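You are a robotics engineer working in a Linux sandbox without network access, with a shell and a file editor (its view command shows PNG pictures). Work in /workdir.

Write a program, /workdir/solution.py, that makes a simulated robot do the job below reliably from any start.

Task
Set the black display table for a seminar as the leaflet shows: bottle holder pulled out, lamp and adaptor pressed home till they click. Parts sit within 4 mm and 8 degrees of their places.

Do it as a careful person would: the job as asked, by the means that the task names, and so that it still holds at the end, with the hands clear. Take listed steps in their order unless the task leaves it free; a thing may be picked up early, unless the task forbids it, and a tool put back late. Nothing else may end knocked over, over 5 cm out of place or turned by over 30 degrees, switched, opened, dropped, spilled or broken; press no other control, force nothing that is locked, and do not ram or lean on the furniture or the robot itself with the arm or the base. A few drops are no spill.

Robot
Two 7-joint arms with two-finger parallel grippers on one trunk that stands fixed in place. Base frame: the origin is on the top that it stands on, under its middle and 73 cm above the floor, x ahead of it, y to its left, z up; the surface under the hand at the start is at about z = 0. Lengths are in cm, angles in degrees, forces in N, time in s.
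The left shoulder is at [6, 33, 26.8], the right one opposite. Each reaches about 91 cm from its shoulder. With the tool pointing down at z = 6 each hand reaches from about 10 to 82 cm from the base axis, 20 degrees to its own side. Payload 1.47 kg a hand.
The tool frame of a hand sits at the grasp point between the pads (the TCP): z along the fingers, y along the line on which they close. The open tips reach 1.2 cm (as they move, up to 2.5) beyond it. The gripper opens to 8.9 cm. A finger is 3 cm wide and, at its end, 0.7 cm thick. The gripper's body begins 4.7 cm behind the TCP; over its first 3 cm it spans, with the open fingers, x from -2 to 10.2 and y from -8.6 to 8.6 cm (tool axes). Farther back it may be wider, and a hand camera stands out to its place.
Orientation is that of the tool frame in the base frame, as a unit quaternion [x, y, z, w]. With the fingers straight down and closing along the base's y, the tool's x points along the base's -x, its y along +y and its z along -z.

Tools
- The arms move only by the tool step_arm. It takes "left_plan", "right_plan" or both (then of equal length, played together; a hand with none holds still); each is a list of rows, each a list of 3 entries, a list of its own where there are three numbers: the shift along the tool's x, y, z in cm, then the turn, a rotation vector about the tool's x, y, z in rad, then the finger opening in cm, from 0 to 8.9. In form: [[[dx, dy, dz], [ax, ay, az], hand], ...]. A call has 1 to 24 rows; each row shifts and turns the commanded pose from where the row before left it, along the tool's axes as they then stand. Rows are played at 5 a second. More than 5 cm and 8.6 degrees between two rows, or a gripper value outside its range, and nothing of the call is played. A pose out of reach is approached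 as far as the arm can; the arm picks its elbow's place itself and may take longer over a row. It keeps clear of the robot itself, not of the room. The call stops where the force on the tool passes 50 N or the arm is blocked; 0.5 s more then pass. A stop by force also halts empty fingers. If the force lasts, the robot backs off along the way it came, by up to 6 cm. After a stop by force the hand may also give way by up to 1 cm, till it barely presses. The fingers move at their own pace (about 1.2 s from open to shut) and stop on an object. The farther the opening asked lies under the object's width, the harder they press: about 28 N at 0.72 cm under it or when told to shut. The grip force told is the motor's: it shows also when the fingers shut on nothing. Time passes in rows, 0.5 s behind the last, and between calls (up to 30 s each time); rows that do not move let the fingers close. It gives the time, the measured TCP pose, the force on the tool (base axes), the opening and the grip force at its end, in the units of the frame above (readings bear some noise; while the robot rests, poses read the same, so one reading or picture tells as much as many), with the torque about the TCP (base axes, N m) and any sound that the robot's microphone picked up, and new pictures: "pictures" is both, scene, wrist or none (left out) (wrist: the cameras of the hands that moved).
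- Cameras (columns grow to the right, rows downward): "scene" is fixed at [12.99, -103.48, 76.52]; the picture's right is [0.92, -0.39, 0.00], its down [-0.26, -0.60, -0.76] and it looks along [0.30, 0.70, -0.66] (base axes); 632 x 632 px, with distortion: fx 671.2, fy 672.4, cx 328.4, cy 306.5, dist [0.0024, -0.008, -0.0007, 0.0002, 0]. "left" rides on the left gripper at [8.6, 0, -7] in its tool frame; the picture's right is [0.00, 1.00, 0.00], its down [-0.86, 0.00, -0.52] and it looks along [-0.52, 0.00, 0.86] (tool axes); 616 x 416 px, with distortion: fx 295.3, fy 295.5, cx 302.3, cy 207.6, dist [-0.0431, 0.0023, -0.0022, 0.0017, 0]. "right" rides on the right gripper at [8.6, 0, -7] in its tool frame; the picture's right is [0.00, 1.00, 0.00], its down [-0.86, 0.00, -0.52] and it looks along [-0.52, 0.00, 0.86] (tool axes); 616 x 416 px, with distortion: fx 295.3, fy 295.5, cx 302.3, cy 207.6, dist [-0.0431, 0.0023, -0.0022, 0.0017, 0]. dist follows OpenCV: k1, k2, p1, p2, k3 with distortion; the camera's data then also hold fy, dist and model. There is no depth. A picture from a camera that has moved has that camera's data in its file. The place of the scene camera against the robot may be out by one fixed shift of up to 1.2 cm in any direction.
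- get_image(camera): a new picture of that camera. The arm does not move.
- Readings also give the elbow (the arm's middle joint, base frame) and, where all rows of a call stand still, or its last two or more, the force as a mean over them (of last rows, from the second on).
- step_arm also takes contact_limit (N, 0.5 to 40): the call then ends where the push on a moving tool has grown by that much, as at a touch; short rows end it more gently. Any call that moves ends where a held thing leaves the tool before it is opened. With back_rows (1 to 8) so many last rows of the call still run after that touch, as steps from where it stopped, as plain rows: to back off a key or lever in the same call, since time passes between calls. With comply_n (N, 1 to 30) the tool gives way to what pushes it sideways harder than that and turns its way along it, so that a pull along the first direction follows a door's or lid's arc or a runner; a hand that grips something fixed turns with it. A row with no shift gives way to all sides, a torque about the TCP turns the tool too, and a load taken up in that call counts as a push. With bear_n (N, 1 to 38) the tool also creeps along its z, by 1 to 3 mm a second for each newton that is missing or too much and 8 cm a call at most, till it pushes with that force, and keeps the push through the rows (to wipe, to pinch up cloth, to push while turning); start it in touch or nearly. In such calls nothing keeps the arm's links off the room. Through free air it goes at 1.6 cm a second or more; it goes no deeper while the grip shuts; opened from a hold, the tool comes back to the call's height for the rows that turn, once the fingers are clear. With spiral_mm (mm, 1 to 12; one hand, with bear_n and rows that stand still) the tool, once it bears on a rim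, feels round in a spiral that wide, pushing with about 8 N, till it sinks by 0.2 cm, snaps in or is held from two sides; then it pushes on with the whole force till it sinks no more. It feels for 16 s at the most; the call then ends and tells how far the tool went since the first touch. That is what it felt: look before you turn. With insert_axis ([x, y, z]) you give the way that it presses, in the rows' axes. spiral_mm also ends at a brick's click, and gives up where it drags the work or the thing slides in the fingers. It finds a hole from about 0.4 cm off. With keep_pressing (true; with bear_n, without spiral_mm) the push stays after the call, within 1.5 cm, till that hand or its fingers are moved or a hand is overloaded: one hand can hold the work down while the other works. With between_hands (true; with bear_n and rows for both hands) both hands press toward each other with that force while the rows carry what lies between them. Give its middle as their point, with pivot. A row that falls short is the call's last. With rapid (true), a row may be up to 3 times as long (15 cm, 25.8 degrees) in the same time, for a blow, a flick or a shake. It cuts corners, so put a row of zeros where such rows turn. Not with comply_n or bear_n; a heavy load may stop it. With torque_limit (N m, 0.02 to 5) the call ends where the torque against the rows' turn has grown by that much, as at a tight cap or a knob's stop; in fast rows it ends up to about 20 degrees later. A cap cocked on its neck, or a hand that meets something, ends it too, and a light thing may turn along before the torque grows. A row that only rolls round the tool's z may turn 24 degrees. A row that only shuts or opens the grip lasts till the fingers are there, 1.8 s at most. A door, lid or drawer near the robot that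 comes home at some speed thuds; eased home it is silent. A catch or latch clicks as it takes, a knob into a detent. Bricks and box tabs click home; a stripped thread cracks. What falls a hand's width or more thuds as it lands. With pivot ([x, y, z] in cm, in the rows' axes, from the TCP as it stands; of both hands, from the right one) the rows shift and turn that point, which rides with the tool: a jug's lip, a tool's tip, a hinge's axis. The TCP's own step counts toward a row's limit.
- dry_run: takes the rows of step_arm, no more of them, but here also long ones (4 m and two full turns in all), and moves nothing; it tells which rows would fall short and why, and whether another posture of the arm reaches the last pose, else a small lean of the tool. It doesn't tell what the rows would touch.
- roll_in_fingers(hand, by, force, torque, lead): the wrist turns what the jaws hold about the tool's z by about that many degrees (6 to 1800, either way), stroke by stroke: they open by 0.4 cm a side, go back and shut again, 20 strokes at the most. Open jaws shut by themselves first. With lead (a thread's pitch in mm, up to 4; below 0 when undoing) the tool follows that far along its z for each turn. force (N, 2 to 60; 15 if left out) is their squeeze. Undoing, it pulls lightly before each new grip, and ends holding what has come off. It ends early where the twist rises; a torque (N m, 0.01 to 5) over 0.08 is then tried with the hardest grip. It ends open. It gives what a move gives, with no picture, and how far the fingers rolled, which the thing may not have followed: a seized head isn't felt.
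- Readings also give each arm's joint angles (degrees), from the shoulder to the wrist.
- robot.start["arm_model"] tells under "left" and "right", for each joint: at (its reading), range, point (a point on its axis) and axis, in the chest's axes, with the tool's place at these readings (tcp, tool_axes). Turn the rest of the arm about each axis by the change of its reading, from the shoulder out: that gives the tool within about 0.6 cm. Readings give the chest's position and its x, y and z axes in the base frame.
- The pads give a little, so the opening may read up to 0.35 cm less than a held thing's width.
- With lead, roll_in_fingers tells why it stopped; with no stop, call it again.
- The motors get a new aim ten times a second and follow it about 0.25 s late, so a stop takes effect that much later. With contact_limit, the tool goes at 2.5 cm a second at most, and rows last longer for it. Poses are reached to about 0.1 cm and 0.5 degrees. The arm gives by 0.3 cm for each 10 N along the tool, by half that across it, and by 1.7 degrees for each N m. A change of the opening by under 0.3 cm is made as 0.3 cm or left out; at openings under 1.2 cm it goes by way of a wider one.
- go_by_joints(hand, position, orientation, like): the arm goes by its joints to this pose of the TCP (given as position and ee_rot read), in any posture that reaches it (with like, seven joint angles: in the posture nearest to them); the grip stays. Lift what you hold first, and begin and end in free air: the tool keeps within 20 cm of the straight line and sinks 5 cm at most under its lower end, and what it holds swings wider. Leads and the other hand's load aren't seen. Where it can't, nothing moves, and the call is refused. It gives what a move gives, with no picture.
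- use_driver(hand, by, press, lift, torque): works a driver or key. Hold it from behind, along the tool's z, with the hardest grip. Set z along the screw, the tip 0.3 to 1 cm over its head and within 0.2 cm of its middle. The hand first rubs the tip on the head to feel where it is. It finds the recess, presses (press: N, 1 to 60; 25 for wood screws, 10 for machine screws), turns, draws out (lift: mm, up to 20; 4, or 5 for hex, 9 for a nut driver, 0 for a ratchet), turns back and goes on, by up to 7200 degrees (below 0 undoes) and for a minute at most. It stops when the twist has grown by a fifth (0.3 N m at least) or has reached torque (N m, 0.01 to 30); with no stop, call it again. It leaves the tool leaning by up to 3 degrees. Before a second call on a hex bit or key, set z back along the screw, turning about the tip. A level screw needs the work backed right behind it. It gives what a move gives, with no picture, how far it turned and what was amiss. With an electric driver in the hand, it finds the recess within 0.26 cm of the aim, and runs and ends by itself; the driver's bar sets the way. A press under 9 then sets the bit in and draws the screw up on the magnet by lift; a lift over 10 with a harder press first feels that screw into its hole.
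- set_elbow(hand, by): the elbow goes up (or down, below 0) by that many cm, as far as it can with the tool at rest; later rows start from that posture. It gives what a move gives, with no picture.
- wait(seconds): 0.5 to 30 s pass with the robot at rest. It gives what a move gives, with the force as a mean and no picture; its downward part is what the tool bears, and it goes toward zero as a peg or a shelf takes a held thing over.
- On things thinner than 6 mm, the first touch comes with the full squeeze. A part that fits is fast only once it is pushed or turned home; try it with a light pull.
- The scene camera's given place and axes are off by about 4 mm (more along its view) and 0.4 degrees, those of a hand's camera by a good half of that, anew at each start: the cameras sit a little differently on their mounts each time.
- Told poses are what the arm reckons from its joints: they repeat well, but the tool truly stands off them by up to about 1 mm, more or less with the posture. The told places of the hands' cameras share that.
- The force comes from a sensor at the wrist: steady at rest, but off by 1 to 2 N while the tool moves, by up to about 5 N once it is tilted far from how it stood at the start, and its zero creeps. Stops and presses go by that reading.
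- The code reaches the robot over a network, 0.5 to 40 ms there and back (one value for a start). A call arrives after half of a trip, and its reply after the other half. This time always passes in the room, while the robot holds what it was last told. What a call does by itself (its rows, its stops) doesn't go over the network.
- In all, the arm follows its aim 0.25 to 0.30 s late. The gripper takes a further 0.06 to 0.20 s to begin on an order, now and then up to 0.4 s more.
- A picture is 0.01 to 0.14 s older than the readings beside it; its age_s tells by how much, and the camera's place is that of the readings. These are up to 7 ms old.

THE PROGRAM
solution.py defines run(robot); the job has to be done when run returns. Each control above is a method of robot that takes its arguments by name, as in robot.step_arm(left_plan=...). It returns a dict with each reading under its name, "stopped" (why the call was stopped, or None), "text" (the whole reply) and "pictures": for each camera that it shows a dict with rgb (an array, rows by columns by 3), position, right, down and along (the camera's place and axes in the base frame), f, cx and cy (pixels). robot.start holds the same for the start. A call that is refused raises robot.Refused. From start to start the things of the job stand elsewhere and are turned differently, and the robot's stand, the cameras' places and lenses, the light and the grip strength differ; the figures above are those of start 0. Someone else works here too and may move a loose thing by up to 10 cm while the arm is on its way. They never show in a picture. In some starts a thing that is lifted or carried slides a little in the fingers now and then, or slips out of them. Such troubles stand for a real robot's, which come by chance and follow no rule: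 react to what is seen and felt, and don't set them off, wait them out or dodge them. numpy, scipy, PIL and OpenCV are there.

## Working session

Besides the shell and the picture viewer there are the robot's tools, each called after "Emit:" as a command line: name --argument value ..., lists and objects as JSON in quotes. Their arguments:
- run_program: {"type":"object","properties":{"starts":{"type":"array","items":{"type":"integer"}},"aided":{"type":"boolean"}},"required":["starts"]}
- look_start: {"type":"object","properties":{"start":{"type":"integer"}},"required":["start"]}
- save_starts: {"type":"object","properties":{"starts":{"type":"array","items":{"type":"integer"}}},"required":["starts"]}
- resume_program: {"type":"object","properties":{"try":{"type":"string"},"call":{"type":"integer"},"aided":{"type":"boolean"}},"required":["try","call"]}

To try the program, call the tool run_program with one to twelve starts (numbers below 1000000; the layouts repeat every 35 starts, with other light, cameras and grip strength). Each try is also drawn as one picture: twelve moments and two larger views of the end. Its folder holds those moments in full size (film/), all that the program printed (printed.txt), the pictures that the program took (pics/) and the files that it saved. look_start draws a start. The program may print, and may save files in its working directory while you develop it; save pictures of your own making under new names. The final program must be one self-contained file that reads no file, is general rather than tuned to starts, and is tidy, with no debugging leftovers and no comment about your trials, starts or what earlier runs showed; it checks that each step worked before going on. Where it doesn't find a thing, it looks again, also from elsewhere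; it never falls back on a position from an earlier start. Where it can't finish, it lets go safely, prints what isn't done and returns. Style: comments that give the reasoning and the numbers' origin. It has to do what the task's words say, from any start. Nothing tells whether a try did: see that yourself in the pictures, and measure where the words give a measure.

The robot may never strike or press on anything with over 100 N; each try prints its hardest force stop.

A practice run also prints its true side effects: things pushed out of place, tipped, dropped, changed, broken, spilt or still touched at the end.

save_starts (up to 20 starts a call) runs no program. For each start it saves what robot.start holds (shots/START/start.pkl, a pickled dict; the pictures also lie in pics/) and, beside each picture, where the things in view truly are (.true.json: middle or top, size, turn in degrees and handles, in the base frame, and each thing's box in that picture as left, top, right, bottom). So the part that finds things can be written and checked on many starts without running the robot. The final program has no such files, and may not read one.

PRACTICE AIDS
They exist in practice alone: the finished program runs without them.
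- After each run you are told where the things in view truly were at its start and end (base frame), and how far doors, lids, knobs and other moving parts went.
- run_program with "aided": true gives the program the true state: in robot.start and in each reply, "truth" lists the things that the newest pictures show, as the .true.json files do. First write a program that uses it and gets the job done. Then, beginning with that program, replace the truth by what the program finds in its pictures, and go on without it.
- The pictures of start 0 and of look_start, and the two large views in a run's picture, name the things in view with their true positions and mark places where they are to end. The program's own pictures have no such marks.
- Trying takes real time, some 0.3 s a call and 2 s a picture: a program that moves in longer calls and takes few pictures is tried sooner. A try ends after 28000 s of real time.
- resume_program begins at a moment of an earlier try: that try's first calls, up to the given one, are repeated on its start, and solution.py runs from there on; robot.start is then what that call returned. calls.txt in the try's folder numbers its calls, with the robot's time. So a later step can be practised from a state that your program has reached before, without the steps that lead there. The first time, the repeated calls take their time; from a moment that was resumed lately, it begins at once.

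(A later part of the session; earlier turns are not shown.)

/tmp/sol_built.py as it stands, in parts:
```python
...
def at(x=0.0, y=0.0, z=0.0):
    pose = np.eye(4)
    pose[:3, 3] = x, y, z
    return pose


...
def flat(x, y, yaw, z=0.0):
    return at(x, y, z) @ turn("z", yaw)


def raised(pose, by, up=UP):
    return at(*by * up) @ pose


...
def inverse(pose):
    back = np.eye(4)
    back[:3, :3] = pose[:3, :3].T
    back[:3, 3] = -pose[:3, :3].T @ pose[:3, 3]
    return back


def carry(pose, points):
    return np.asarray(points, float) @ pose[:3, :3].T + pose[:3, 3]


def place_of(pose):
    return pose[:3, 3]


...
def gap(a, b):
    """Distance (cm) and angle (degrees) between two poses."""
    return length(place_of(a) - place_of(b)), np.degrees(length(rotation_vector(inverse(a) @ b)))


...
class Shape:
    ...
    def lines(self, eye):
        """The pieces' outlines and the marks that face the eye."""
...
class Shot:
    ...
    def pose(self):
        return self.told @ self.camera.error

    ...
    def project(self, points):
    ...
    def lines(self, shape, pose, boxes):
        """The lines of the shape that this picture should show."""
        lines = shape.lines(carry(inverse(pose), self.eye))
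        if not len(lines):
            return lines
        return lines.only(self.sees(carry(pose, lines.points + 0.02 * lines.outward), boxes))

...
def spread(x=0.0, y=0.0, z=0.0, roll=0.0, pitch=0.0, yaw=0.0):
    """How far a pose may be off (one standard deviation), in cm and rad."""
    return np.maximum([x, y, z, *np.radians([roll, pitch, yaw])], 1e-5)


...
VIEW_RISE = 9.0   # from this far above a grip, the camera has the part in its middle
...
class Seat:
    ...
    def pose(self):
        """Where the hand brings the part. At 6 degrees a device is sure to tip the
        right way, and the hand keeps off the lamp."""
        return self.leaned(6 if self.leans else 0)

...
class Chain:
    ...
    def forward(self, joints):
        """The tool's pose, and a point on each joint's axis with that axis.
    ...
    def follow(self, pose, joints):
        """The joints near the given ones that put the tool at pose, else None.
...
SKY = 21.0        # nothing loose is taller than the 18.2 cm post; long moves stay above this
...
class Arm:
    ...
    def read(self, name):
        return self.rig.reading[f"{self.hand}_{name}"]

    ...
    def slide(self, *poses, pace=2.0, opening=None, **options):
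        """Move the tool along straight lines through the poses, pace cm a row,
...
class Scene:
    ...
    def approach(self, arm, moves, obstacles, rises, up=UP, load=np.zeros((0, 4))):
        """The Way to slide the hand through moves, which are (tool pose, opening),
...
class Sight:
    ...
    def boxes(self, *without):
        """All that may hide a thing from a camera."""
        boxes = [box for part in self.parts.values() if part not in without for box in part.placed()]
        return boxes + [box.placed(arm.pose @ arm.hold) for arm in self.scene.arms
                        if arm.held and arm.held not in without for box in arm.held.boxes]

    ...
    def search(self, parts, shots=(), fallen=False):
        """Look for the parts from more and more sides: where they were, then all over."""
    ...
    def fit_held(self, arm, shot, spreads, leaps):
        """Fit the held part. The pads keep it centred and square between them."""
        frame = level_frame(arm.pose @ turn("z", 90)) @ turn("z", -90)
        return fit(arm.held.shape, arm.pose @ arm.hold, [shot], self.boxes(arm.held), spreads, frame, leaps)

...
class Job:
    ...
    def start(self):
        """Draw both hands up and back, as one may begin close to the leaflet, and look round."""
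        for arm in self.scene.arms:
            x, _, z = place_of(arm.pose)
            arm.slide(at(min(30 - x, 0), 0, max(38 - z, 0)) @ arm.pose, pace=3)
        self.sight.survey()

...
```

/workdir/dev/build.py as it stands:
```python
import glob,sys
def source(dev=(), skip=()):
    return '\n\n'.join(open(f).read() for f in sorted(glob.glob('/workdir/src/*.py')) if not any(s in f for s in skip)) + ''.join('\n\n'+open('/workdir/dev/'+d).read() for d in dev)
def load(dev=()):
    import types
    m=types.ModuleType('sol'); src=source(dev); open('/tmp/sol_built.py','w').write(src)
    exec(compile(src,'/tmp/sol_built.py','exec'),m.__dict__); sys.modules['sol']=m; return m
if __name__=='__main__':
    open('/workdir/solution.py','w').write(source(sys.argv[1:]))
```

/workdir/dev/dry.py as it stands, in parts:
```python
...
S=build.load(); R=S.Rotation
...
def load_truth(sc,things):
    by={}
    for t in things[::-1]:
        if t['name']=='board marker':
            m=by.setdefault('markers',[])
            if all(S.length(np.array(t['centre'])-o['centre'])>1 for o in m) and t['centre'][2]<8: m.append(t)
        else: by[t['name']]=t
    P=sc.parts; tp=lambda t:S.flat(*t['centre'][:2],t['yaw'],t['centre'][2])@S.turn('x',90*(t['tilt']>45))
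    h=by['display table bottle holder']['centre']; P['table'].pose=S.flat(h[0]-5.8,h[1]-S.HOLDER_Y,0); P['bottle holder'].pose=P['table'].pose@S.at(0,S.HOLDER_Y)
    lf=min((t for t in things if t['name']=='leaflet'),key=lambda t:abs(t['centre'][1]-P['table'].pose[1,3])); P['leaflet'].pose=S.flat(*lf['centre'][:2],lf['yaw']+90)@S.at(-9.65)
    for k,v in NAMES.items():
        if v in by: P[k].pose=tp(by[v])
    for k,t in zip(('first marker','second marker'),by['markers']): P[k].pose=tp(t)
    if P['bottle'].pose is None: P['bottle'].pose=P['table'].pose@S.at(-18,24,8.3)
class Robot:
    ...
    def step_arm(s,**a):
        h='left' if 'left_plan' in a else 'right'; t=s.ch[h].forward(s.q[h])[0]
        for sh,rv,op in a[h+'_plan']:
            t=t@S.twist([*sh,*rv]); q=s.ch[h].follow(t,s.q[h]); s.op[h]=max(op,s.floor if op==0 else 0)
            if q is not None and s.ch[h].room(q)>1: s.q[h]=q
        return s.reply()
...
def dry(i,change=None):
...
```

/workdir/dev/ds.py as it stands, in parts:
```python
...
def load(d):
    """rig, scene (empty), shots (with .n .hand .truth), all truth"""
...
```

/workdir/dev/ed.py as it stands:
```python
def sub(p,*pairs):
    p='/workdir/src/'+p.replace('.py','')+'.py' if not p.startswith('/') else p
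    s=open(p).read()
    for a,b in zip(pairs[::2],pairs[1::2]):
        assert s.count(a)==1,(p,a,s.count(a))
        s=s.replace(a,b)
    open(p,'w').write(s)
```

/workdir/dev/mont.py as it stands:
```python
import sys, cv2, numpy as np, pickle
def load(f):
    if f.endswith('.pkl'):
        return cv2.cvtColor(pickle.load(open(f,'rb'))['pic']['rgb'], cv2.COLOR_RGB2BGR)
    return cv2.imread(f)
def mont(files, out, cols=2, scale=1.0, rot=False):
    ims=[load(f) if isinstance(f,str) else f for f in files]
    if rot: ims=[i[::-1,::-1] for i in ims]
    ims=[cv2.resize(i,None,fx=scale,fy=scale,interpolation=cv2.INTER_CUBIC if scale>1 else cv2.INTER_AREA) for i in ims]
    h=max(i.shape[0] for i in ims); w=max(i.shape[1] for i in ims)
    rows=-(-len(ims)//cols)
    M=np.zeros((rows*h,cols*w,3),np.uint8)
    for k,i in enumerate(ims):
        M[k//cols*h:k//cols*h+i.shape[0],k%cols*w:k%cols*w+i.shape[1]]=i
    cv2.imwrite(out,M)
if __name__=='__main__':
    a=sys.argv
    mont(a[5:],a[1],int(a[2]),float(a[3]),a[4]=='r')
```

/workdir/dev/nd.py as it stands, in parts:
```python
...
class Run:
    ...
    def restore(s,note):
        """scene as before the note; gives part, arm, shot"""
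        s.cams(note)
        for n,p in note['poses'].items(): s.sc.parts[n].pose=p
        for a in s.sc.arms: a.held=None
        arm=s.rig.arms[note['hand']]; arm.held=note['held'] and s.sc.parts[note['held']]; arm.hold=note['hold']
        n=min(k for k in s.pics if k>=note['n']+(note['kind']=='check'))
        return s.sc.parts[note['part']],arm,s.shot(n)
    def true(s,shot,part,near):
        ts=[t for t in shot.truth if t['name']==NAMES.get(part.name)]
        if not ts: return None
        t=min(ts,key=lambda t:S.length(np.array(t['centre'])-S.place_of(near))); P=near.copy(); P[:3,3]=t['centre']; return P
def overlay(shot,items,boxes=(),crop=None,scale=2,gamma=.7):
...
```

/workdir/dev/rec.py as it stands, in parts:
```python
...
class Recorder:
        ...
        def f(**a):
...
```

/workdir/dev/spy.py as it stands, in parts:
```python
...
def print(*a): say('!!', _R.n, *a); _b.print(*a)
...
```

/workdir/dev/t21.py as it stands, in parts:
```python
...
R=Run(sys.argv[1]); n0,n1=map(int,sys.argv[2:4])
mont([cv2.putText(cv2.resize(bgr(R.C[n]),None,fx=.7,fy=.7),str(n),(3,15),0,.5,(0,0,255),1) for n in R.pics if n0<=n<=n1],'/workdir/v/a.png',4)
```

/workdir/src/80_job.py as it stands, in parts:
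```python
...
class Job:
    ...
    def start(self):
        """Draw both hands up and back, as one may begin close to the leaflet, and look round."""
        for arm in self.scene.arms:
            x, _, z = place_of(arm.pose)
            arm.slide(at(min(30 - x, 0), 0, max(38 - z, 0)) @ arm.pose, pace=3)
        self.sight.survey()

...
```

```bash
cd /workdir/dev && python3 - <<'E'
import pickle,numpy as np
for i in range(35):
    s=pickle.load(open(f'/workdir/shots/{i}/start.pkl','rb'))
    print(i,*[(np.round(s[h+'_position']).astype(int).tolist(),np.round(s[h+'_joint angles']).astype(int).tolist()) for h in ('left','right')]) if i%2==1 or i<6 else 0
E
```

```text
0 ([46, -2, 34], [34, 12, 8, 84, -2, 84, -138]) ([9, -73, 29], [-77, -15, -8, 123, -2, 72, 96])
1 ([46, -3, 30], [36, 12, 6, 90, -1, 78, -137]) ([55, -33, 30], [104, -37, -82, 101, -37, 86, -153])
2 ([45, 32, 28], [52, -26, -43, 126, -18, 74, -163]) ([38, -10, 35], [48, -17, -10, 113, -3, 83, -142])
3 ([38, -7, 37], [41, 9, 12, 83, -2, 88, -128]) ([7, -73, 32], [-88, -15, 0, 118, 0, 77, 91])
4 ([40, 40, 30], [-40, -29, 23, 130, 11, 77, 158]) ([39, -3, 29], [38, -7, 4, 115, 0, 72, -138])
5 ([40, 23, 28], [37, -24, -17, 131, -7, 72, -156]) ([44, -15, 27], [83, -19, -51, 122, -16, 71, -141])
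7 ([33, 21, 37], [59, -38, -23, 123, -14, 93, -140]) ([39, -7, 31], [37, -12, 1, 116, 0, 76, -141])
9 ([32, -3, 37], [43, -6, 11, 99, 1, 86, -126]) ([29, -40, 28], [-60, -58, 27, 145, 23, 90, 136])
11 ([53, 40, 28], [95, -50, -74, 105, -48, 92, -153]) ([46, -6, 36], [31, 2, 4, 94, 0, 85, -146])
13 ([39, 26, 35], [76, -44, -42, 122, -27, 93, -138]) ([45, -10, 28], [26, -5, 4, 114, 0, 71, -150])
15 ([37, 28, 35], [64, -44, -36, 126, -24, 92, -144]) ([53, -3, 32], [10, 17, 28, 82, -8, 83, -142])
17 ([33, 32, 36], [78, -63, -36, 126, -34, 109, -133]) ([46, -2, 30], [29, 6, 9, 98, -1, 77, -142])
19 ([40, 42, 28], [-41, -27, 22, 132, 10, 73, 155]) ([46, -1, 37], [25, 8, 14, 84, -2, 89, -140])
21 ([38, 8, 30], [40, -13, -2, 119, 0, 74, -142]) ([37, -28, 33], [71, -48, -40, 128, -28, 92, -140])
23 ([38, 7, 31], [40, -13, -1, 116, 0, 77, -141]) ([38, -27, 36], [74, -45, -40, 122, -27, 95, -139])
25 ([35, 18, 34], [64, -35, -26, 126, -15, 86, -137]) ([45, -12, 27], [41, -8, -12, 119, -2, 69, -150])
27 ([36, 16, 32], [63, -30, -26, 126, -12, 81, -137]) ([45, -10, 27], [30, -4, 0, 115, 0, 70, -150])
29 ([40, 41, 30], [-41, -28, 22, 130, 10, 77, 156]) ([39, -3, 27], [38, -6, 4, 116, 0, 70, -138])
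31 ([34, 20, 36], [63, -38, -25, 124, -15, 91, -138]) ([39, -7, 35], [38, -11, 1, 108, 0, 83, -141])
33 ([32, -4, 37], [41, -5, 13, 99, 1, 87, -126]) ([7, -73, 36], [-79, -15, -8, 110, -2, 84, 93])
```

```bash
cd /workdir/dev && python3 - <<'E'
from ed import sub
sub('/workdir/dev/dry.py','''q=s.ch[h].follow(t,s.q[h]); s.op[h]''','''q=next((q for k in (1,.8,.5,0) if (q:=s.ch[h].follow(t,s.q[h]*[1,1,k,1,1,1,1])) is not None and np.abs(q-s.q[h]).max()<1),None); s.op[h]''',
"lf=min((t for t in things if t['name']=='leaflet'),key=lambda t:abs(t['centre'][1]-P['table'].pose[1,3])); P['leaflet'].pose=S.flat(*lf['centre'][:2],lf['yaw']+90)@S.at(-9.65)",
"lf=min((t for t in things if t['name']=='leaflet'),key=lambda t:abs(t['centre'][1]-P['table'].pose[1,3]),default=None); P['leaflet'].pose=S.flat(*lf['centre'][:2],lf['yaw']+90)@S.at(-9.65) if lf and abs(lf['centre'][1]-P['table'].pose[1,3])<15 else P['table'].pose@S.at(18)")
sub('80_job','''            arm.slide(at(min(30 - x, 0), 0, max(38 - z, 0)) @ arm.pose, pace=3)
''','''            with contextlib.suppress(Blocked):
                arm.slide(at(min(30 - x, 0), 0, max(38 - z, 0)) @ arm.pose, pace=3)
''')
E
cat > t23.py <<'E'
from dry import *
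np.set_printoptions(precision=1,suppress=True,linewidth=170)
route=S.Arm.route
def r2(arm,goal,obs):
    w=route(arm,goal,obs)
    if w is None:
        print('NO WAY',arm.hand,np.degrees(arm.joints),S.place_of(arm.pose),'->',np.degrees(goal),S.place_of(arm.chain.forward(goal)[0]))
        cl=arm.clearances
        def c2(p,*a,**k):
            r=cl(p,*a,**k); p=np.atleast_2d(p); t=arm.chain.forward(p)[0]; k=r[0].argmin()
            print('   ',t[0,:3,3],t[-1,:3,3],'j7',np.degrees(p[[0,-1],6]),'ends',r[0][[0,-1]],'min %.1f own %.1f at'%(r[0].min(),r[1][k]),t[k,:3,3]); return r
        arm.clearances=c2; route(arm,goal,obs); sys.exit()
    return w
S.Arm.route=r2
dry(int(sys.argv[1]))
E
export OMP_NUM_THREADS=1 OPENBLAS_NUM_THREADS=1; python3 t23.py 19 | head -30 | cut -c1-200
```

```text
NO WAY left [  67.9   55.7    0.    31.6    0.    92.6 -113.1] [ 31.8 -30.6  23.6] -> [ 60.2 -21.3   0.  137.3  -5.9  61.1 -27.1] [26.1  1.6 23.8]
    [ 31.8 -30.6  23.6] [26.1  1.6 23.8] j7 [-113.1  -27.1] ends [3.9 1.6] min 1.6 own 18.0 at [26.1  1.6 23.8]
    [ 31.8 -30.6  23.6] [26.1  1.6 23.8] j7 [-113.1  -27.1] ends [3.9 1.6] min -1.4 own 11.7 at [ 32.3 -19.8  29.3]
    [ 31.8 -30.6  23.6] [26.1  1.6 37.5] j7 [-113.1  -28.9] ends [3.9 5.1] min -1.4 own 12.1 at [ 31.4 -17.7  36.1]
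    [ 31.8 -30.6  23.6] [27.6 -0.7 46.5] j7 [-113.1  -30.2] ends [3.9 9.9] min -1.1 own 10.9 at [ 32.2 -21.5  36.3]
    [ 31.8 -30.6  23.6] [27.6 -0.7 46.5] j7 [-113.1 -113.1] ends [ 3.9 11.3] min -0.3 own 12.1 at [ 32.1 -20.7  37. ]
    [ 31.8 -30.6  23.6] [26.1  1.6 46.5] j7 [-113.1  -29.9] ends [ 3.9 10.5] min -1.1 own 10.5 at [ 31.9 -21.5  36.4]
    [ 31.8 -30.6  23.6] [26.1  1.6 46.5] j7 [-113.1 -113.1] ends [ 3.9 12.9] min -0.3 own 11.9 at [ 31.8 -20.8  37.1]
    [ 31.8 -30.6  23.6] [21.  -4.1 46.6] j7 [-113.1  -27.4] ends [ 3.9 14. ] min -1.3 own 6.7 at [ 28.7 -23.   35.9]
    [ 31.8 -30.6  23.6] [21.  -4.1 46.6] j7 [-113.1 -113.1] ends [3.9 9.6] min 0.5 own 8.8 at [ 27.9 -21.1  37.9]
    [ 31.8 -30.6  23.6] [18.   3.3 37.6] j7 [-113.1 -113.1] ends [3.9 7.2] min -1.3 own 9.5 at [ 27.3 -19.5  36.3]
    [ 31.8 -30.6  23.6] [23.3  6.1 37.5] j7 [-113.1  -28.5] ends [3.9 6.5] min -1.3 own 10.6 at [ 30.9 -19.1  36.2]
    [ 31.8 -30.6  23.6] [17.2  5.4 46.2] j7 [-113.1 -113.1] ends [3.9 9.4] min 0.4 own 8.9 at [ 27.9 -20.9  37.9]
    [ 31.8 -30.6  23.6] [17.2  5.3 46.2] j7 [-113.1  -27.4] ends [ 3.9 13.7] min -1.2 own 6.6 at [ 28.6 -22.8  36. ]
    [ 31.8 -30.6  23.6] [22.1  7.9 46.2] j7 [-113.1  -27.1] ends [ 3.9 13. ] min -1.2 own 10.1 at [ 31.6 -21.   36.4]
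    [ 31.8 -30.6  23.6] [22.1  7.9 46.2] j7 [-113.1 -113.1] ends [ 3.9 13.6] min -0.5 own 11.6 at [ 31.5 -20.3  37.1]
    [ 31.8 -30.6  23.6] [16.5  7.  30.6] j7 [-113.1  -29.9] ends [3.9 2.2] min -1.5 own 6.9 at [ 27.4 -19.8  34.7]
    [ 31.8 -30.6  23.6] [16.5  7.  30.6] j7 [-113.1  -30.2] ends [3.9 2.2] min -1.5 own 6.9 at [ 27.4 -19.8  34.7]
    [ 31.8 -30.6  23.6] [16.5  7.  30.6] j7 [-113.1  -27.1] ends [3.9 2.5] min -1.5 own 6.9 at [ 27.4 -19.8  34.7]
    [ 31.8 -30.6  23.6] [16.5  7.1 30.6] j7 [-113.1 -113.1] ends [3.9 3.6] min -1.4 own 11.9 at [ 25.7 -15.6  36.1]
    [ 31.8 -30.6  23.6] [21.1  9.4 30.6] j7 [-113.1  -27.4] ends [3.9 0. ] min -1.5 own 9.9 at [ 30.6 -19.9  34.5]
    [ 31.8 -30.6  23.6] [21.1  9.4 30.6] j7 [-113.1 -113.1] ends [3.9 1.1] min -1.4 own 13.0 at [ 30.  -17.1  35.8]
    [ 31.8 -30.6  23.6] [21.1  9.4 30.6] j7 [-113.1 -113.1] ends [3.9 1.1] min -1.4 own 13.0 at [ 30.  -17.1  35.8]
```

```bash
cd /workdir/dev && python3 - <<'E'
from ed import sub
sub('60_planning','''        return self.approach(arm, moves, obstacles, VIEW_RISE + np.array([0, 5, 10]), up)
''','''        way = self.approach(arm, moves, obstacles, VIEW_RISE + np.array([0, 5, 10]), up)
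        # An arm that is too stretched to lift the part over everything may find no way on.
        stretched = way and arm.chain.follow(raised(out, SKY), way.joints) is None
        return way._replace(cost=way.cost + 2) if stretched else way
''')
E
export OMP_NUM_THREADS=1 OPENBLAS_NUM_THREADS=1; (timeout 570 python3 dry.py 2 10 12 14 16 18 22 28 30 34 8 > /tmp/d0.txt 2>&1 &) ; timeout 570 python3 dry.py 1 5 11 13 15 17 21 23 33 19 > /tmp/d1.txt 2>&1; sleep 45; sort -n /tmp/d0.txt /tmp/d1.txt | cut -c1-260
```

```text
1 bloc:l2.3 mark:l0.0 mark:l0.4 adap:l4.1 post:r0.0 head:r5.0 bott:l0.0 ->[9,-15,8] bott:l0.0 tabl:r0.6 phon:r0.3 | hops 115 47s
2 bloc:l2.0 mark:l0.3 mark:l0.9 adap:l0.0 post:l0.0 head:l1.5 bott:r0.2 ->[9,-9,8] bott:l0.0 tabl:r0.8 phon:r0.2 | hops 123 42s
5 bloc:r3.1 mark:l0.0 mark:l0.4 adap:l2.2 post:l0.0 head:l1.5 bott:l0.0 ->[9,-15,8] bott:l0.0 tabl:r0.5 phon:r0.1 | hops 142 58s
8 bott:r0.0 ->[33,25,15] bloc:l2.9 mark:l0.0 mark:l0.4 adap:r2.3 post:l0.0 head:l0.0 bott:l0.9 tabl:r1.5 phon:r1.2 | hops 166 49s
10 bloc:r0.2 mark:l0.4 mark:l0.8 adap:r4.2 post:l0.0 head:l3.1 ->[9,-21,1] head:r5.5 bott:l1.1 tabl:r1.7 phon:r0.1 | hops 156 62s
11 bloc:r5.6 mark:l0.0 mark:l0.4 adap:l0.0 post:l0.0 head:l3.0 ->[9,-15,1] head:l1.5 bott:r1.6 tabl:r3.7 phon:r0.0 | hops 122 49s
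12 bloc:l3.0 mark:l0.0 mark:l1.8 adap:r0.4 post:r1.9 head:r5.2 bott:l0.0 tabl:r0.6 phon:r0.3 | hops 112 37s
13 bloc:l0.2 mark:l0.0 mark:l0.4 adap:l0.0 post:l0.0 head:l4.1 ->[9,-21,1] head:r5.5 bott:l0.2 ->[9,-15,8] bott:l0.0 tabl:r0.4 phon:r0.0 | hops 149 77s
14 bloc:r0.2 mark:l0.0 mark:l0.4 adap:l0.0 post:l0.0 head:l3.7 ->[9,-21,1] head:r5.5 bott:l2.0 tabl:r1.1 phon:r0.5 | hops 140 50s
15 bloc:l2.1 mark:l0.0 mark:l0.4 adap:r2.0 post:l0.0 head:r6.1 bott:r1.5 tabl:r0.4 phon:r0.0 | hops 121 25s
16 bloc:l1.6 mark:l0.0 mark:l0.4 adap:l0.1 post:l0.0 head:l1.5 bott:r0.2 ->[9,-9,8] bott:l0.0 tabl:r3.2 phon:r0.0 | hops 130 38s
17 bloc:l1.2 mark:l0.5 mark:l1.3 adap:r2.7 post:l0.0 head:l7.2 ->[9,-21,1] head:l0.5 bott:l0.2 ->[28,20,15] bott:l0.8 tabl:r0.8 phon:r1.6 | hops 151 52s
18 bloc:r4.2 mark:l0.0 mark:l0.4 adap:l2.4 post:r1.5 head:r11.9 ->[9,-21,1] head:r5.5 bott:l0.9 tabl:r0.6 phon:r0.3 | hops 139 61s
19 bloc:r1.4 mark:l0.0 mark:l0.4 adap:r0.0 post:l0.0 head:l0.6 bott:l1.5 tabl:r0.6 phon:r0.4 | hops 153 32s
21 bloc:r0.2 mark:l0.0 mark:l0.4 adap:l0.5 post:r2.9 head:r8.9 ->[19,21,1] head:r1.0 bott:r0.3 tabl:r1.1 phon:r1.4 | hops 129 52s
22 bloc:r1.0 mark:l0.0 mark:l0.4 adap:l0.0 post:l0.1 head:l3.9 bott:r0.2 ->[9,-9,8] bott:l0.0 tabl:r1.2 phon:r1.0 | hops 150 41s
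23 bloc:l2.9 mark:l0.0 mark:l0.4 adap:l1.5 post:r0.0 head:r5.9 bott:l0.0 tabl:r0.5 phon:r0.3 | hops 111 25s
28 bloc:l0.2 mark:l0.6 mark:l0.9 adap:r2.8 post:l0.0 head:l2.2 bott:l1.6 tabl:r0.4 phon:r0.2 | hops 135 28s
30 bloc:r0.9 mark:l0.0 mark:l0.4 adap:l3.2 post:l0.0 head:l1.5 bott:l0.0 tabl:r0.4 phon:r0.0 | hops 136 27s
33 bloc:l0.3 mark:l0.0 mark:l0.4 adap:r0.8 post:r0.0 head:r4.1 bott:l0.0 ->[19,9,8] bott:l0.0 tabl:r2.0 phon:r0.1 | hops 123 50s
34 bloc:l0.4 mark:l0.0 mark:l0.4 adap:l1.5 post:r0.0 head:r3.0 bott:l0.0 tabl:r0.6 phon:r0.3 | hops 110 20s
```

```bash
cd /workdir/dev && export OMP_NUM_THREADS=1 OPENBLAS_NUM_THREADS=1; grep -h -E "lamp head| rest | hand " ../runs/017_start80/log.txt | awk '$1>=270 && $1<=330' | cut -c1-140; cat > t24.py <<'E'
from nd import *
# t24.py cols radius scale run:n,n.. : crop with the true (green) and believed (red) shape, and the bare crop
ims=[]
for a in sys.argv[4:]:
  R=Run(a.split(':')[0]); want=list(map(int,a.split(':')[1].split(',')))
  for note in R.notes:
    if not any(0<=w-note['n']<=2*(note['kind']=='check') for w in want): continue
    part,arm,shot=R.restore(note)
    if shot.n not in want: continue
    P=arm.pose@arm.hold if arm.held is part else part.pose; T=R.true(shot,part,P); r=int(sys.argv[2]); sc=float(sys.argv[3])
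    l=shot.lines(part.shape,P,R.si.boxes(part)); px=shot.project(S.carry(P,l.points)); x,y=((px.min(0)+px.max(0))/2*sc).astype(int); r2=int(r*sc)
    for items in ([],[(part.shape,T,(0,255,0))]):
        im=overlay(shot,items,R.si.boxes(part),None,sc,1.0)
        im=cv2.copyMakeBorder(im,r2,r2,r2,r2,0)[y:y+2*r2,x+r2//2:x+2*r2-r2//2].copy(); cv2.putText(im,str(shot.n),(3,15),0,.5,(0,0,255),1); ims.append(im)
mont(ims,'/workdir/v/a.png',int(sys.argv[1]))
E
python3 t24.py 6 170 1.7 017_start80:277,282,307,312,316
```

```text
  274 check lamp head True 0.96/116 err [-0.07, 0.1, -0.0] yaw 0.2 tilt 0
  277 check lamp head True 0.97/98 err [-0.09, 0.14, -0.0] yaw 0.1 tilt 0
  282 rest 0.84/73 moved [-0.15, -0.04, -0.0] ang 0.0 err [-0.35, -0.07, -0.0] yaw -0.0 tilt 0
  286 hand 0.71/115 0.77/107 moved [0.0, 0.0, 0.0] ang 0.0 err [-0.29, -0.08, 0.01] yaw -0.1 tilt 0
  290 hand 0.53/117 0.59/108 moved [0.0, 0.0, 0.0] ang 0.0 err [-0.34, 0.0, -0.0] yaw 0.2 tilt 0
  293 hand 0.68/112 0.68/103 moved [0.0, 0.0, 0.0] ang 0.0 err [-0.33, -0.08, 0.06] yaw 0.1 tilt 0
  299 confirm lamp head True 1.00/60 off 0.16 2.1 err [-0.27, 0.11, 0.04] yaw -0.6 tilt 0
  302 check lamp head True 0.98/91 err [-0.18, 0.15, 0.04] yaw -0.6 tilt 0
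  305 check lamp head True 0.92/88 err [-0.3, 0.21, 0.04] yaw -0.5 tilt 0
  310 rest 0.77/71 moved [0.09, 0.03, -0.03] ang 0.0 err [0.43, 0.0, -0.17] yaw 0.5 tilt 0
  316 hand 0.81/72 0.80/71 moved [0.0, 0.0, 0.0] ang 0.0 err [0.44, -0.01, -0.17] yaw -0.3 tilt 2
  319 hand 0.84/72 0.84/71 moved [0.0, 0.0, 0.0] ang 0.0 err [0.42, 0.02, -0.17] yaw -0.3 tilt 2
  323 hand 0.86/72 0.85/72 moved [0.0, 0.0, 0.0] ang 0.0 err [0.46, -0.0, -0.2] yaw -0.4 tilt 2
```

View /workdir/v/a.png

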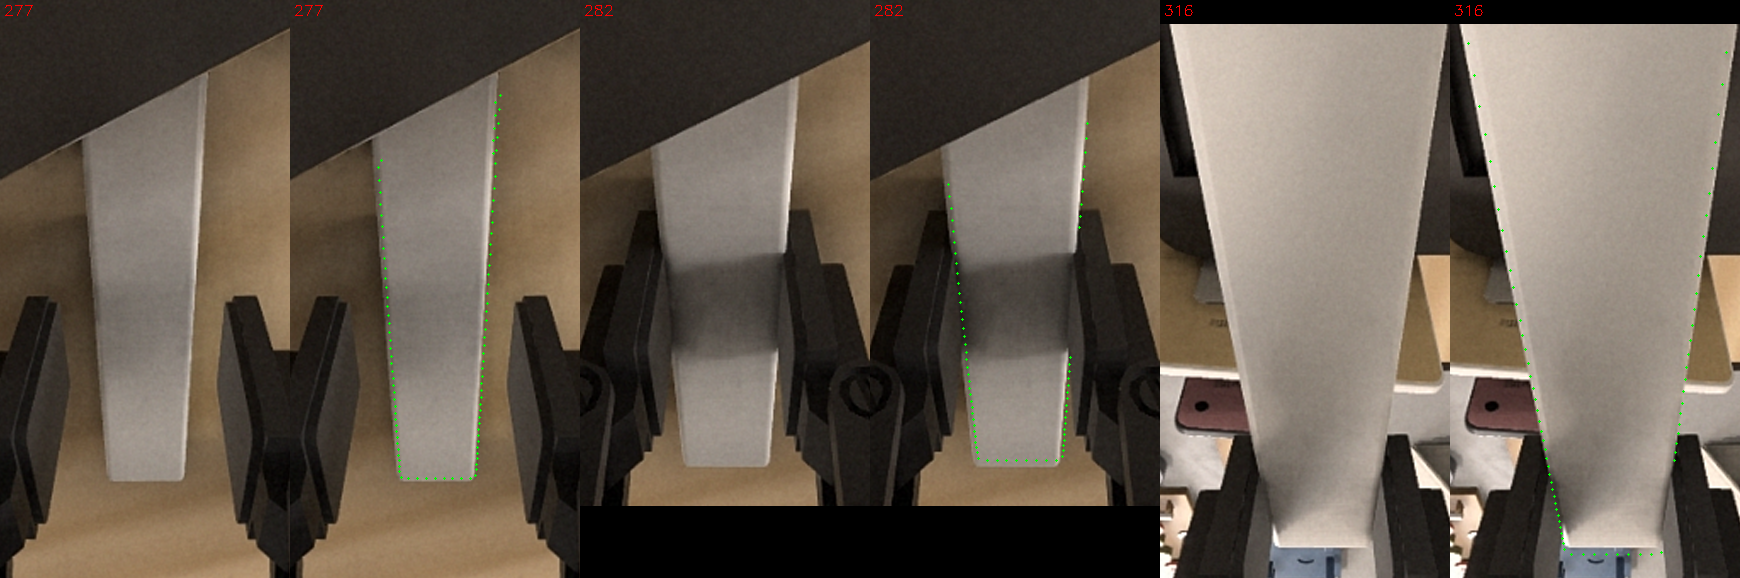

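```bash
cd /workdir/dev && export OMP_NUM_THREADS=1 OPENBLAS_NUM_THREADS=1; cat > t25.py <<'E'
import re,glob,sys,numpy as np
# lengthwise errors of one part through the runs
name=sys.argv[1]
for d in sorted(glob.glob('/workdir/runs/'+sys.argv[2])):
    L=open(d+'/log.txt').read().split('\n'); yaw=None; out=[]; on=False
    for l in L:
        if m:=re.search(r'ends '+name+r' (\S+)',l): yaw=np.radians(float(m.group(1)))
    for l in L:
        if l.startswith('== '): on=name in l
        e=re.search(r'err \[(.*?)\]',l); w=l.split()
        if 'SPIRAL' in l and on: out.append('SP')
        if 'detour '+name in l: out.append('DETOUR')
        if not e or yaw is None: continue
        e=np.array(eval(e.group(1)))
        if w[1] in('locate','check') and name in l: out.append('%s %.2f'%(w[1][0],e[0]*np.cos(yaw)+e[1]*np.sin(yaw)))
        if w[1] in('rest',) and on: out.append('r %.2f'%e[0])
    print(d[-12:],' '.join(out[:16]))
E
python3 t25.py 'lamp head' '01[5-7]_*'; python3 t25.py 'phone' '01[6-7]_*';  python3 t25.py 'tablet' '01[6-7]_*'
```

```text
/015_start47 l 0.07
/015_start61 l -0.05 c 0.01 c 0.03 r -0.01 SP c -0.10
/015_start67 l -0.01
016_start102 l -0.06
/016_start71 l -0.01
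/016_start80 l -0.02 c -0.02 c -0.03 r 0.02 c -0.11 c -0.10 r 0.11 c -0.24 c -0.27 r 0.23 c -0.23 c -0.34 r 0.56 c -0.39 c -0.57 r 0.80
/016_start81 l 0.07 l 0.11 l 0.11 l 0.13 l 0.11
/016_start82 l 0.01 c 0.15 c 0.17 r -0.13 SP
/016_start88 l -0.00
017_start102 l -0.05 c -0.19 c -0.30 r 0.22 SP
/017_start71 l -0.01
/017_start80 l -0.02 DETOUR c -0.11 c -0.14 r -0.35 c -0.23 c -0.36 r 0.43 SP
/017_start81 l -0.02 DETOUR c 0.03 c 0.04 r 0.02 l -0.01 DETOUR c 0.02 c 0.02 r -0.01 c -0.07 c -0.13 r 0.16 l -0.02 c -0.01 c -0.01
/017_start88 l -0.00 DETOUR c 0.02 c 0.03 r -0.02 l -0.06 c -0.08 c -0.06 l -0.08 c -0.09 l -0.06 c -0.08 l -0.06 c -0.06
016_start102 l 0.04
/016_start71 l 0.14
/016_start80 l -0.02
/016_start81 l 0.03
/016_start82 l 0.09 c 0.10 c 0.09 r 0.12
/016_start88 l -0.02
017_start102 l 0.03 c 0.04 c 0.04 r -0.04 SP SP SP SP SP SP SP SP SP SP SP SP
/017_start71 l 0.16
/017_start80 l 0.11 c -0.01 c 0.01 r -0.04 c 0.04 c -0.09 l 0.11 c -0.05 c -0.24 l 0.11 c -0.05 c -0.24 l 0.12 c -0.05 c -0.26 l 0.10
/017_start81 l 0.01 c 0.01 c 0.01 r 0.01
/017_start88 l 0.00
016_start102 l 0.04
/016_start71 l 0.15
/016_start80 l -0.13
/016_start81 l 0.10
/016_start82 l 0.08 c 0.07 c 0.08 r -0.08
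/016_start88 l 0.09
017_start102 l 0.03 c 0.03 c 0.03 r -0.01
/017_start71 l 0.19
/017_start80 l -0.14 c -0.14 c -0.13 r -0.12
/017_start81 l 0.09 c 0.09 c 0.09 r 0.08
/017_start88 l 0.11
```

```bash
cd /workdir/dev && export OMP_NUM_THREADS=1 OPENBLAS_NUM_THREADS=1; cat > t26.py <<'E'
from nd import *
import collections
# made-up slides: the believed hold is put higher than it is; margin of support and remaining error
res=collections.defaultdict(list)
for d in sys.argv[1:]:
    R=Run(d); last=None
    for note in R.notes:
        if note['kind']!='hand' or (last==note['part'] and 'marker' not in last and note['n']-lastn<8): continue
        last,lastn=note['part'],note['n']
        part,arm,shot=R.restore(note); T=R.true(shot,part,arm.pose@arm.hold)
        if T is None or S.gap(T,arm.pose@arm.hold)[0]>0.35: continue
        h0=arm.hold.copy()
        for s in (0,0.5,1.2,2.2):
            if s>1.5 and part.name.split()[-1] in('block','head','bottle'): continue
            arm.hold=S.inverse(arm.pose)@S.raised(arm.pose@h0,s)
            firm=R.si.fit_held(arm,shot,S.spread(.02,.02,.02),0)
            fits=[]; hs=arm.hold
            for down in eval(os.environ.get('DOWN','[0]')):
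                arm.hold=S.inverse(arm.pose)@S.raised(arm.pose@hs,-down); fits.append(R.si.fit_held(arm,shot,S.spread(.05,.02,float(os.environ.get('SP',.8)),pitch=1),2))
            slid=max(fits,key=lambda f:f.support)
            res[part.name.split()[-1],s].append((slid.support-firm.support,slid.pose[2,3]-(arm.pose@h0)[2,3]))
for k in sorted(res):
    v=np.array(res[k]); ok=np.abs(v[:,1])<0.3
    print(k,'n',len(v),'right %d'%ok.sum(),'margins right',np.sort(v[ok,0]).round(2)[[0,len(v[ok])//4,len(v[ok])//2]] if ok.any() else '','wrong',[(round(float(a),2),round(float(b),1)) for a,b in v[~ok]][:7])
E
sed -i '1a import os' t26.py; timeout 500 python3 t26.py 017_start102 017_start80 017_start81 017_start88 016_start82 016_start80 2>&1 | cut -c1-200
```

```text
('adaptor', 0) n 7 right 7 margins right [-0.04 -0.02 -0.  ] wrong []
('adaptor', 0.5) n 7 right 7 margins right [0.26 0.29 0.31] wrong []
('adaptor', 1.2) n 7 right 7 margins right [0.41 0.57 0.6 ] wrong []
('adaptor', 2.2) n 7 right 4 margins right [0.58 0.7  0.75] wrong [(0.05, 2.7), (0.01, 1.4), (0.1, 1.2)]
('block', 0) n 6 right 6 margins right [-0. -0.  0.] wrong []
('block', 0.5) n 6 right 6 margins right [0.19 0.25 0.32] wrong []
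('block', 1.2) n 6 right 6 margins right [0.41 0.41 0.65] wrong []
('bottle', 0) n 4 right 4 margins right [-0.04  0.    0.  ] wrong []
('bottle', 0.5) n 4 right 4 margins right [0.11 0.11 0.12] wrong []
('bottle', 1.2) n 4 right 4 margins right [0.19 0.24 0.28] wrong []
('head', 0) n 11 right 11 margins right [-0.01  0.    0.  ] wrong []
('head', 0.5) n 11 right 11 margins right [0.01 0.05 0.22] wrong []
('head', 1.2) n 11 right 11 margins right [0.15 0.31 0.43] wrong []
('marker', 0) n 31 right 31 margins right [-0.01 -0.    0.  ] wrong []
('marker', 0.5) n 31 right 31 margins right [0.05 0.13 0.15] wrong []
('marker', 1.2) n 31 right 27 margins right [0.14 0.19 0.2 ] wrong [(0.08, 0.6), (0.07, 1.0), (0.08, 0.7), (0.09, 0.8)]
('marker', 2.2) n 31 right 0 margins right  wrong [(0.05, 1.2), (0.04, 1.2), (0.06, 0.9), (0.04, 1.3), (-0.04, 1.3), (-0.06, 1.2), (-0.01, 1.2)]
('phone', 0) n 3 right 2 margins right [-0.03 -0.03  0.01] wrong [(0.14, -0.4)]
('phone', 0.5) n 3 right 2 margins right [-0.01 -0.01  0.05] wrong [(0.07, -0.4)]
('phone', 1.2) n 3 right 3 margins right [-0.   -0.    0.04] wrong []
('phone', 2.2) n 3 right 3 margins right [0.14 0.14 0.15] wrong []
('post', 0) n 6 right 5 margins right [-0.05 -0.01 -0.01] wrong [(0.0, -0.9)]
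('post', 0.5) n 6 right 4 margins right [0.08 0.1  0.11] wrong [(0.1, -0.9), (0.09, -1.0)]
('post', 1.2) n 6 right 4 margins right [0.1  0.1  0.11] wrong [(0.06, 0.8), (0.05, 1.4)]
('post', 2.2) n 6 right 0 margins right  wrong [(-0.0, 1.8), (-0.05, 1.9), (-0.04, 1.4), (-0.05, 1.4), (0.02, 2.1), (-0.03, 1.7)]
('tablet', 0) n 4 right 4 margins right [-0.06 -0.03  0.  ] wrong []
('tablet', 0.5) n 4 right 3 margins right [-0.06 -0.06  0.  ] wrong [(-0.04, 1.1)]
('tablet', 1.2) n 4 right 3 margins right [0.2  0.2  0.32] wrong [(0.16, 0.4)]
('tablet', 2.2) n 4 right 4 margins right [0.55 0.61 0.75] wrong []
```

```bash
cd /workdir/dev && export OMP_NUM_THREADS=1 OPENBLAS_NUM_THREADS=1; DOWN='[0,0.8,1.6,2.4]' SP=0.4 timeout 560 python3 t26.py 017_start102 017_start80 017_start81 017_start88 016_start82 016_start80 2>&1 | cut -c1-200
```

```text
('adaptor', 0) n 7 right 7 margins right [-0.03 -0.02 -0.  ] wrong []
('adaptor', 0.5) n 7 right 7 margins right [0.26 0.29 0.31] wrong []
('adaptor', 1.2) n 7 right 7 margins right [0.42 0.57 0.6 ] wrong []
('adaptor', 2.2) n 7 right 7 margins right [0.34 0.58 0.68] wrong []
('block', 0) n 6 right 6 margins right [-0.  0.  0.] wrong []
('block', 0.5) n 6 right 6 margins right [0.19 0.26 0.33] wrong []
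('block', 1.2) n 6 right 6 margins right [0.42 0.42 0.66] wrong []
('bottle', 0) n 4 right 4 margins right [-0.04  0.    0.  ] wrong []
('bottle', 0.5) n 4 right 4 margins right [0.11 0.11 0.11] wrong []
('bottle', 1.2) n 4 right 4 margins right [0.19 0.24 0.28] wrong []
('head', 0) n 11 right 11 margins right [-0.  0.  0.] wrong []
('head', 0.5) n 11 right 11 margins right [0.01 0.05 0.22] wrong []
('head', 1.2) n 11 right 11 margins right [0.15 0.32 0.43] wrong []
('marker', 0) n 31 right 31 margins right [-0.01 -0.    0.  ] wrong []
('marker', 0.5) n 31 right 31 margins right [0.08 0.13 0.15] wrong []
('marker', 1.2) n 31 right 31 margins right [0.14 0.19 0.2 ] wrong []
('marker', 2.2) n 31 right 31 margins right [0.14 0.18 0.22] wrong []
('phone', 0) n 3 right 1 margins right [-0.02 -0.02 -0.02] wrong [(0.14, -0.4), (0.02, -0.9)]
('phone', 0.5) n 3 right 2 margins right [-0.02 -0.02  0.05] wrong [(0.09, -0.3)]
('phone', 1.2) n 3 right 2 margins right [0.04 0.04 0.05] wrong [(0.28, -0.3)]
('phone', 2.2) n 3 right 3 margins right [0.11 0.11 0.15] wrong []
('post', 0) n 6 right 6 margins right [-0.01  0.    0.01] wrong []
('post', 0.5) n 6 right 4 margins right [0.1  0.11 0.12] wrong [(0.14, -0.7), (0.1, -0.9)]
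('post', 1.2) n 6 right 5 margins right [0.1  0.1  0.11] wrong [(0.11, -0.7)]
('post', 2.2) n 6 right 6 margins right [-0.01  0.01  0.04] wrong []
('tablet', 0) n 4 right 4 margins right [-0.06  0.    0.  ] wrong []
('tablet', 0.5) n 4 right 4 margins right [-0.06  0.    0.25] wrong []
('tablet', 1.2) n 4 right 4 margins right [0.2  0.32 0.43] wrong []
('tablet', 2.2) n 4 right 4 margins right [0.61 0.71 0.75] wrong []
```

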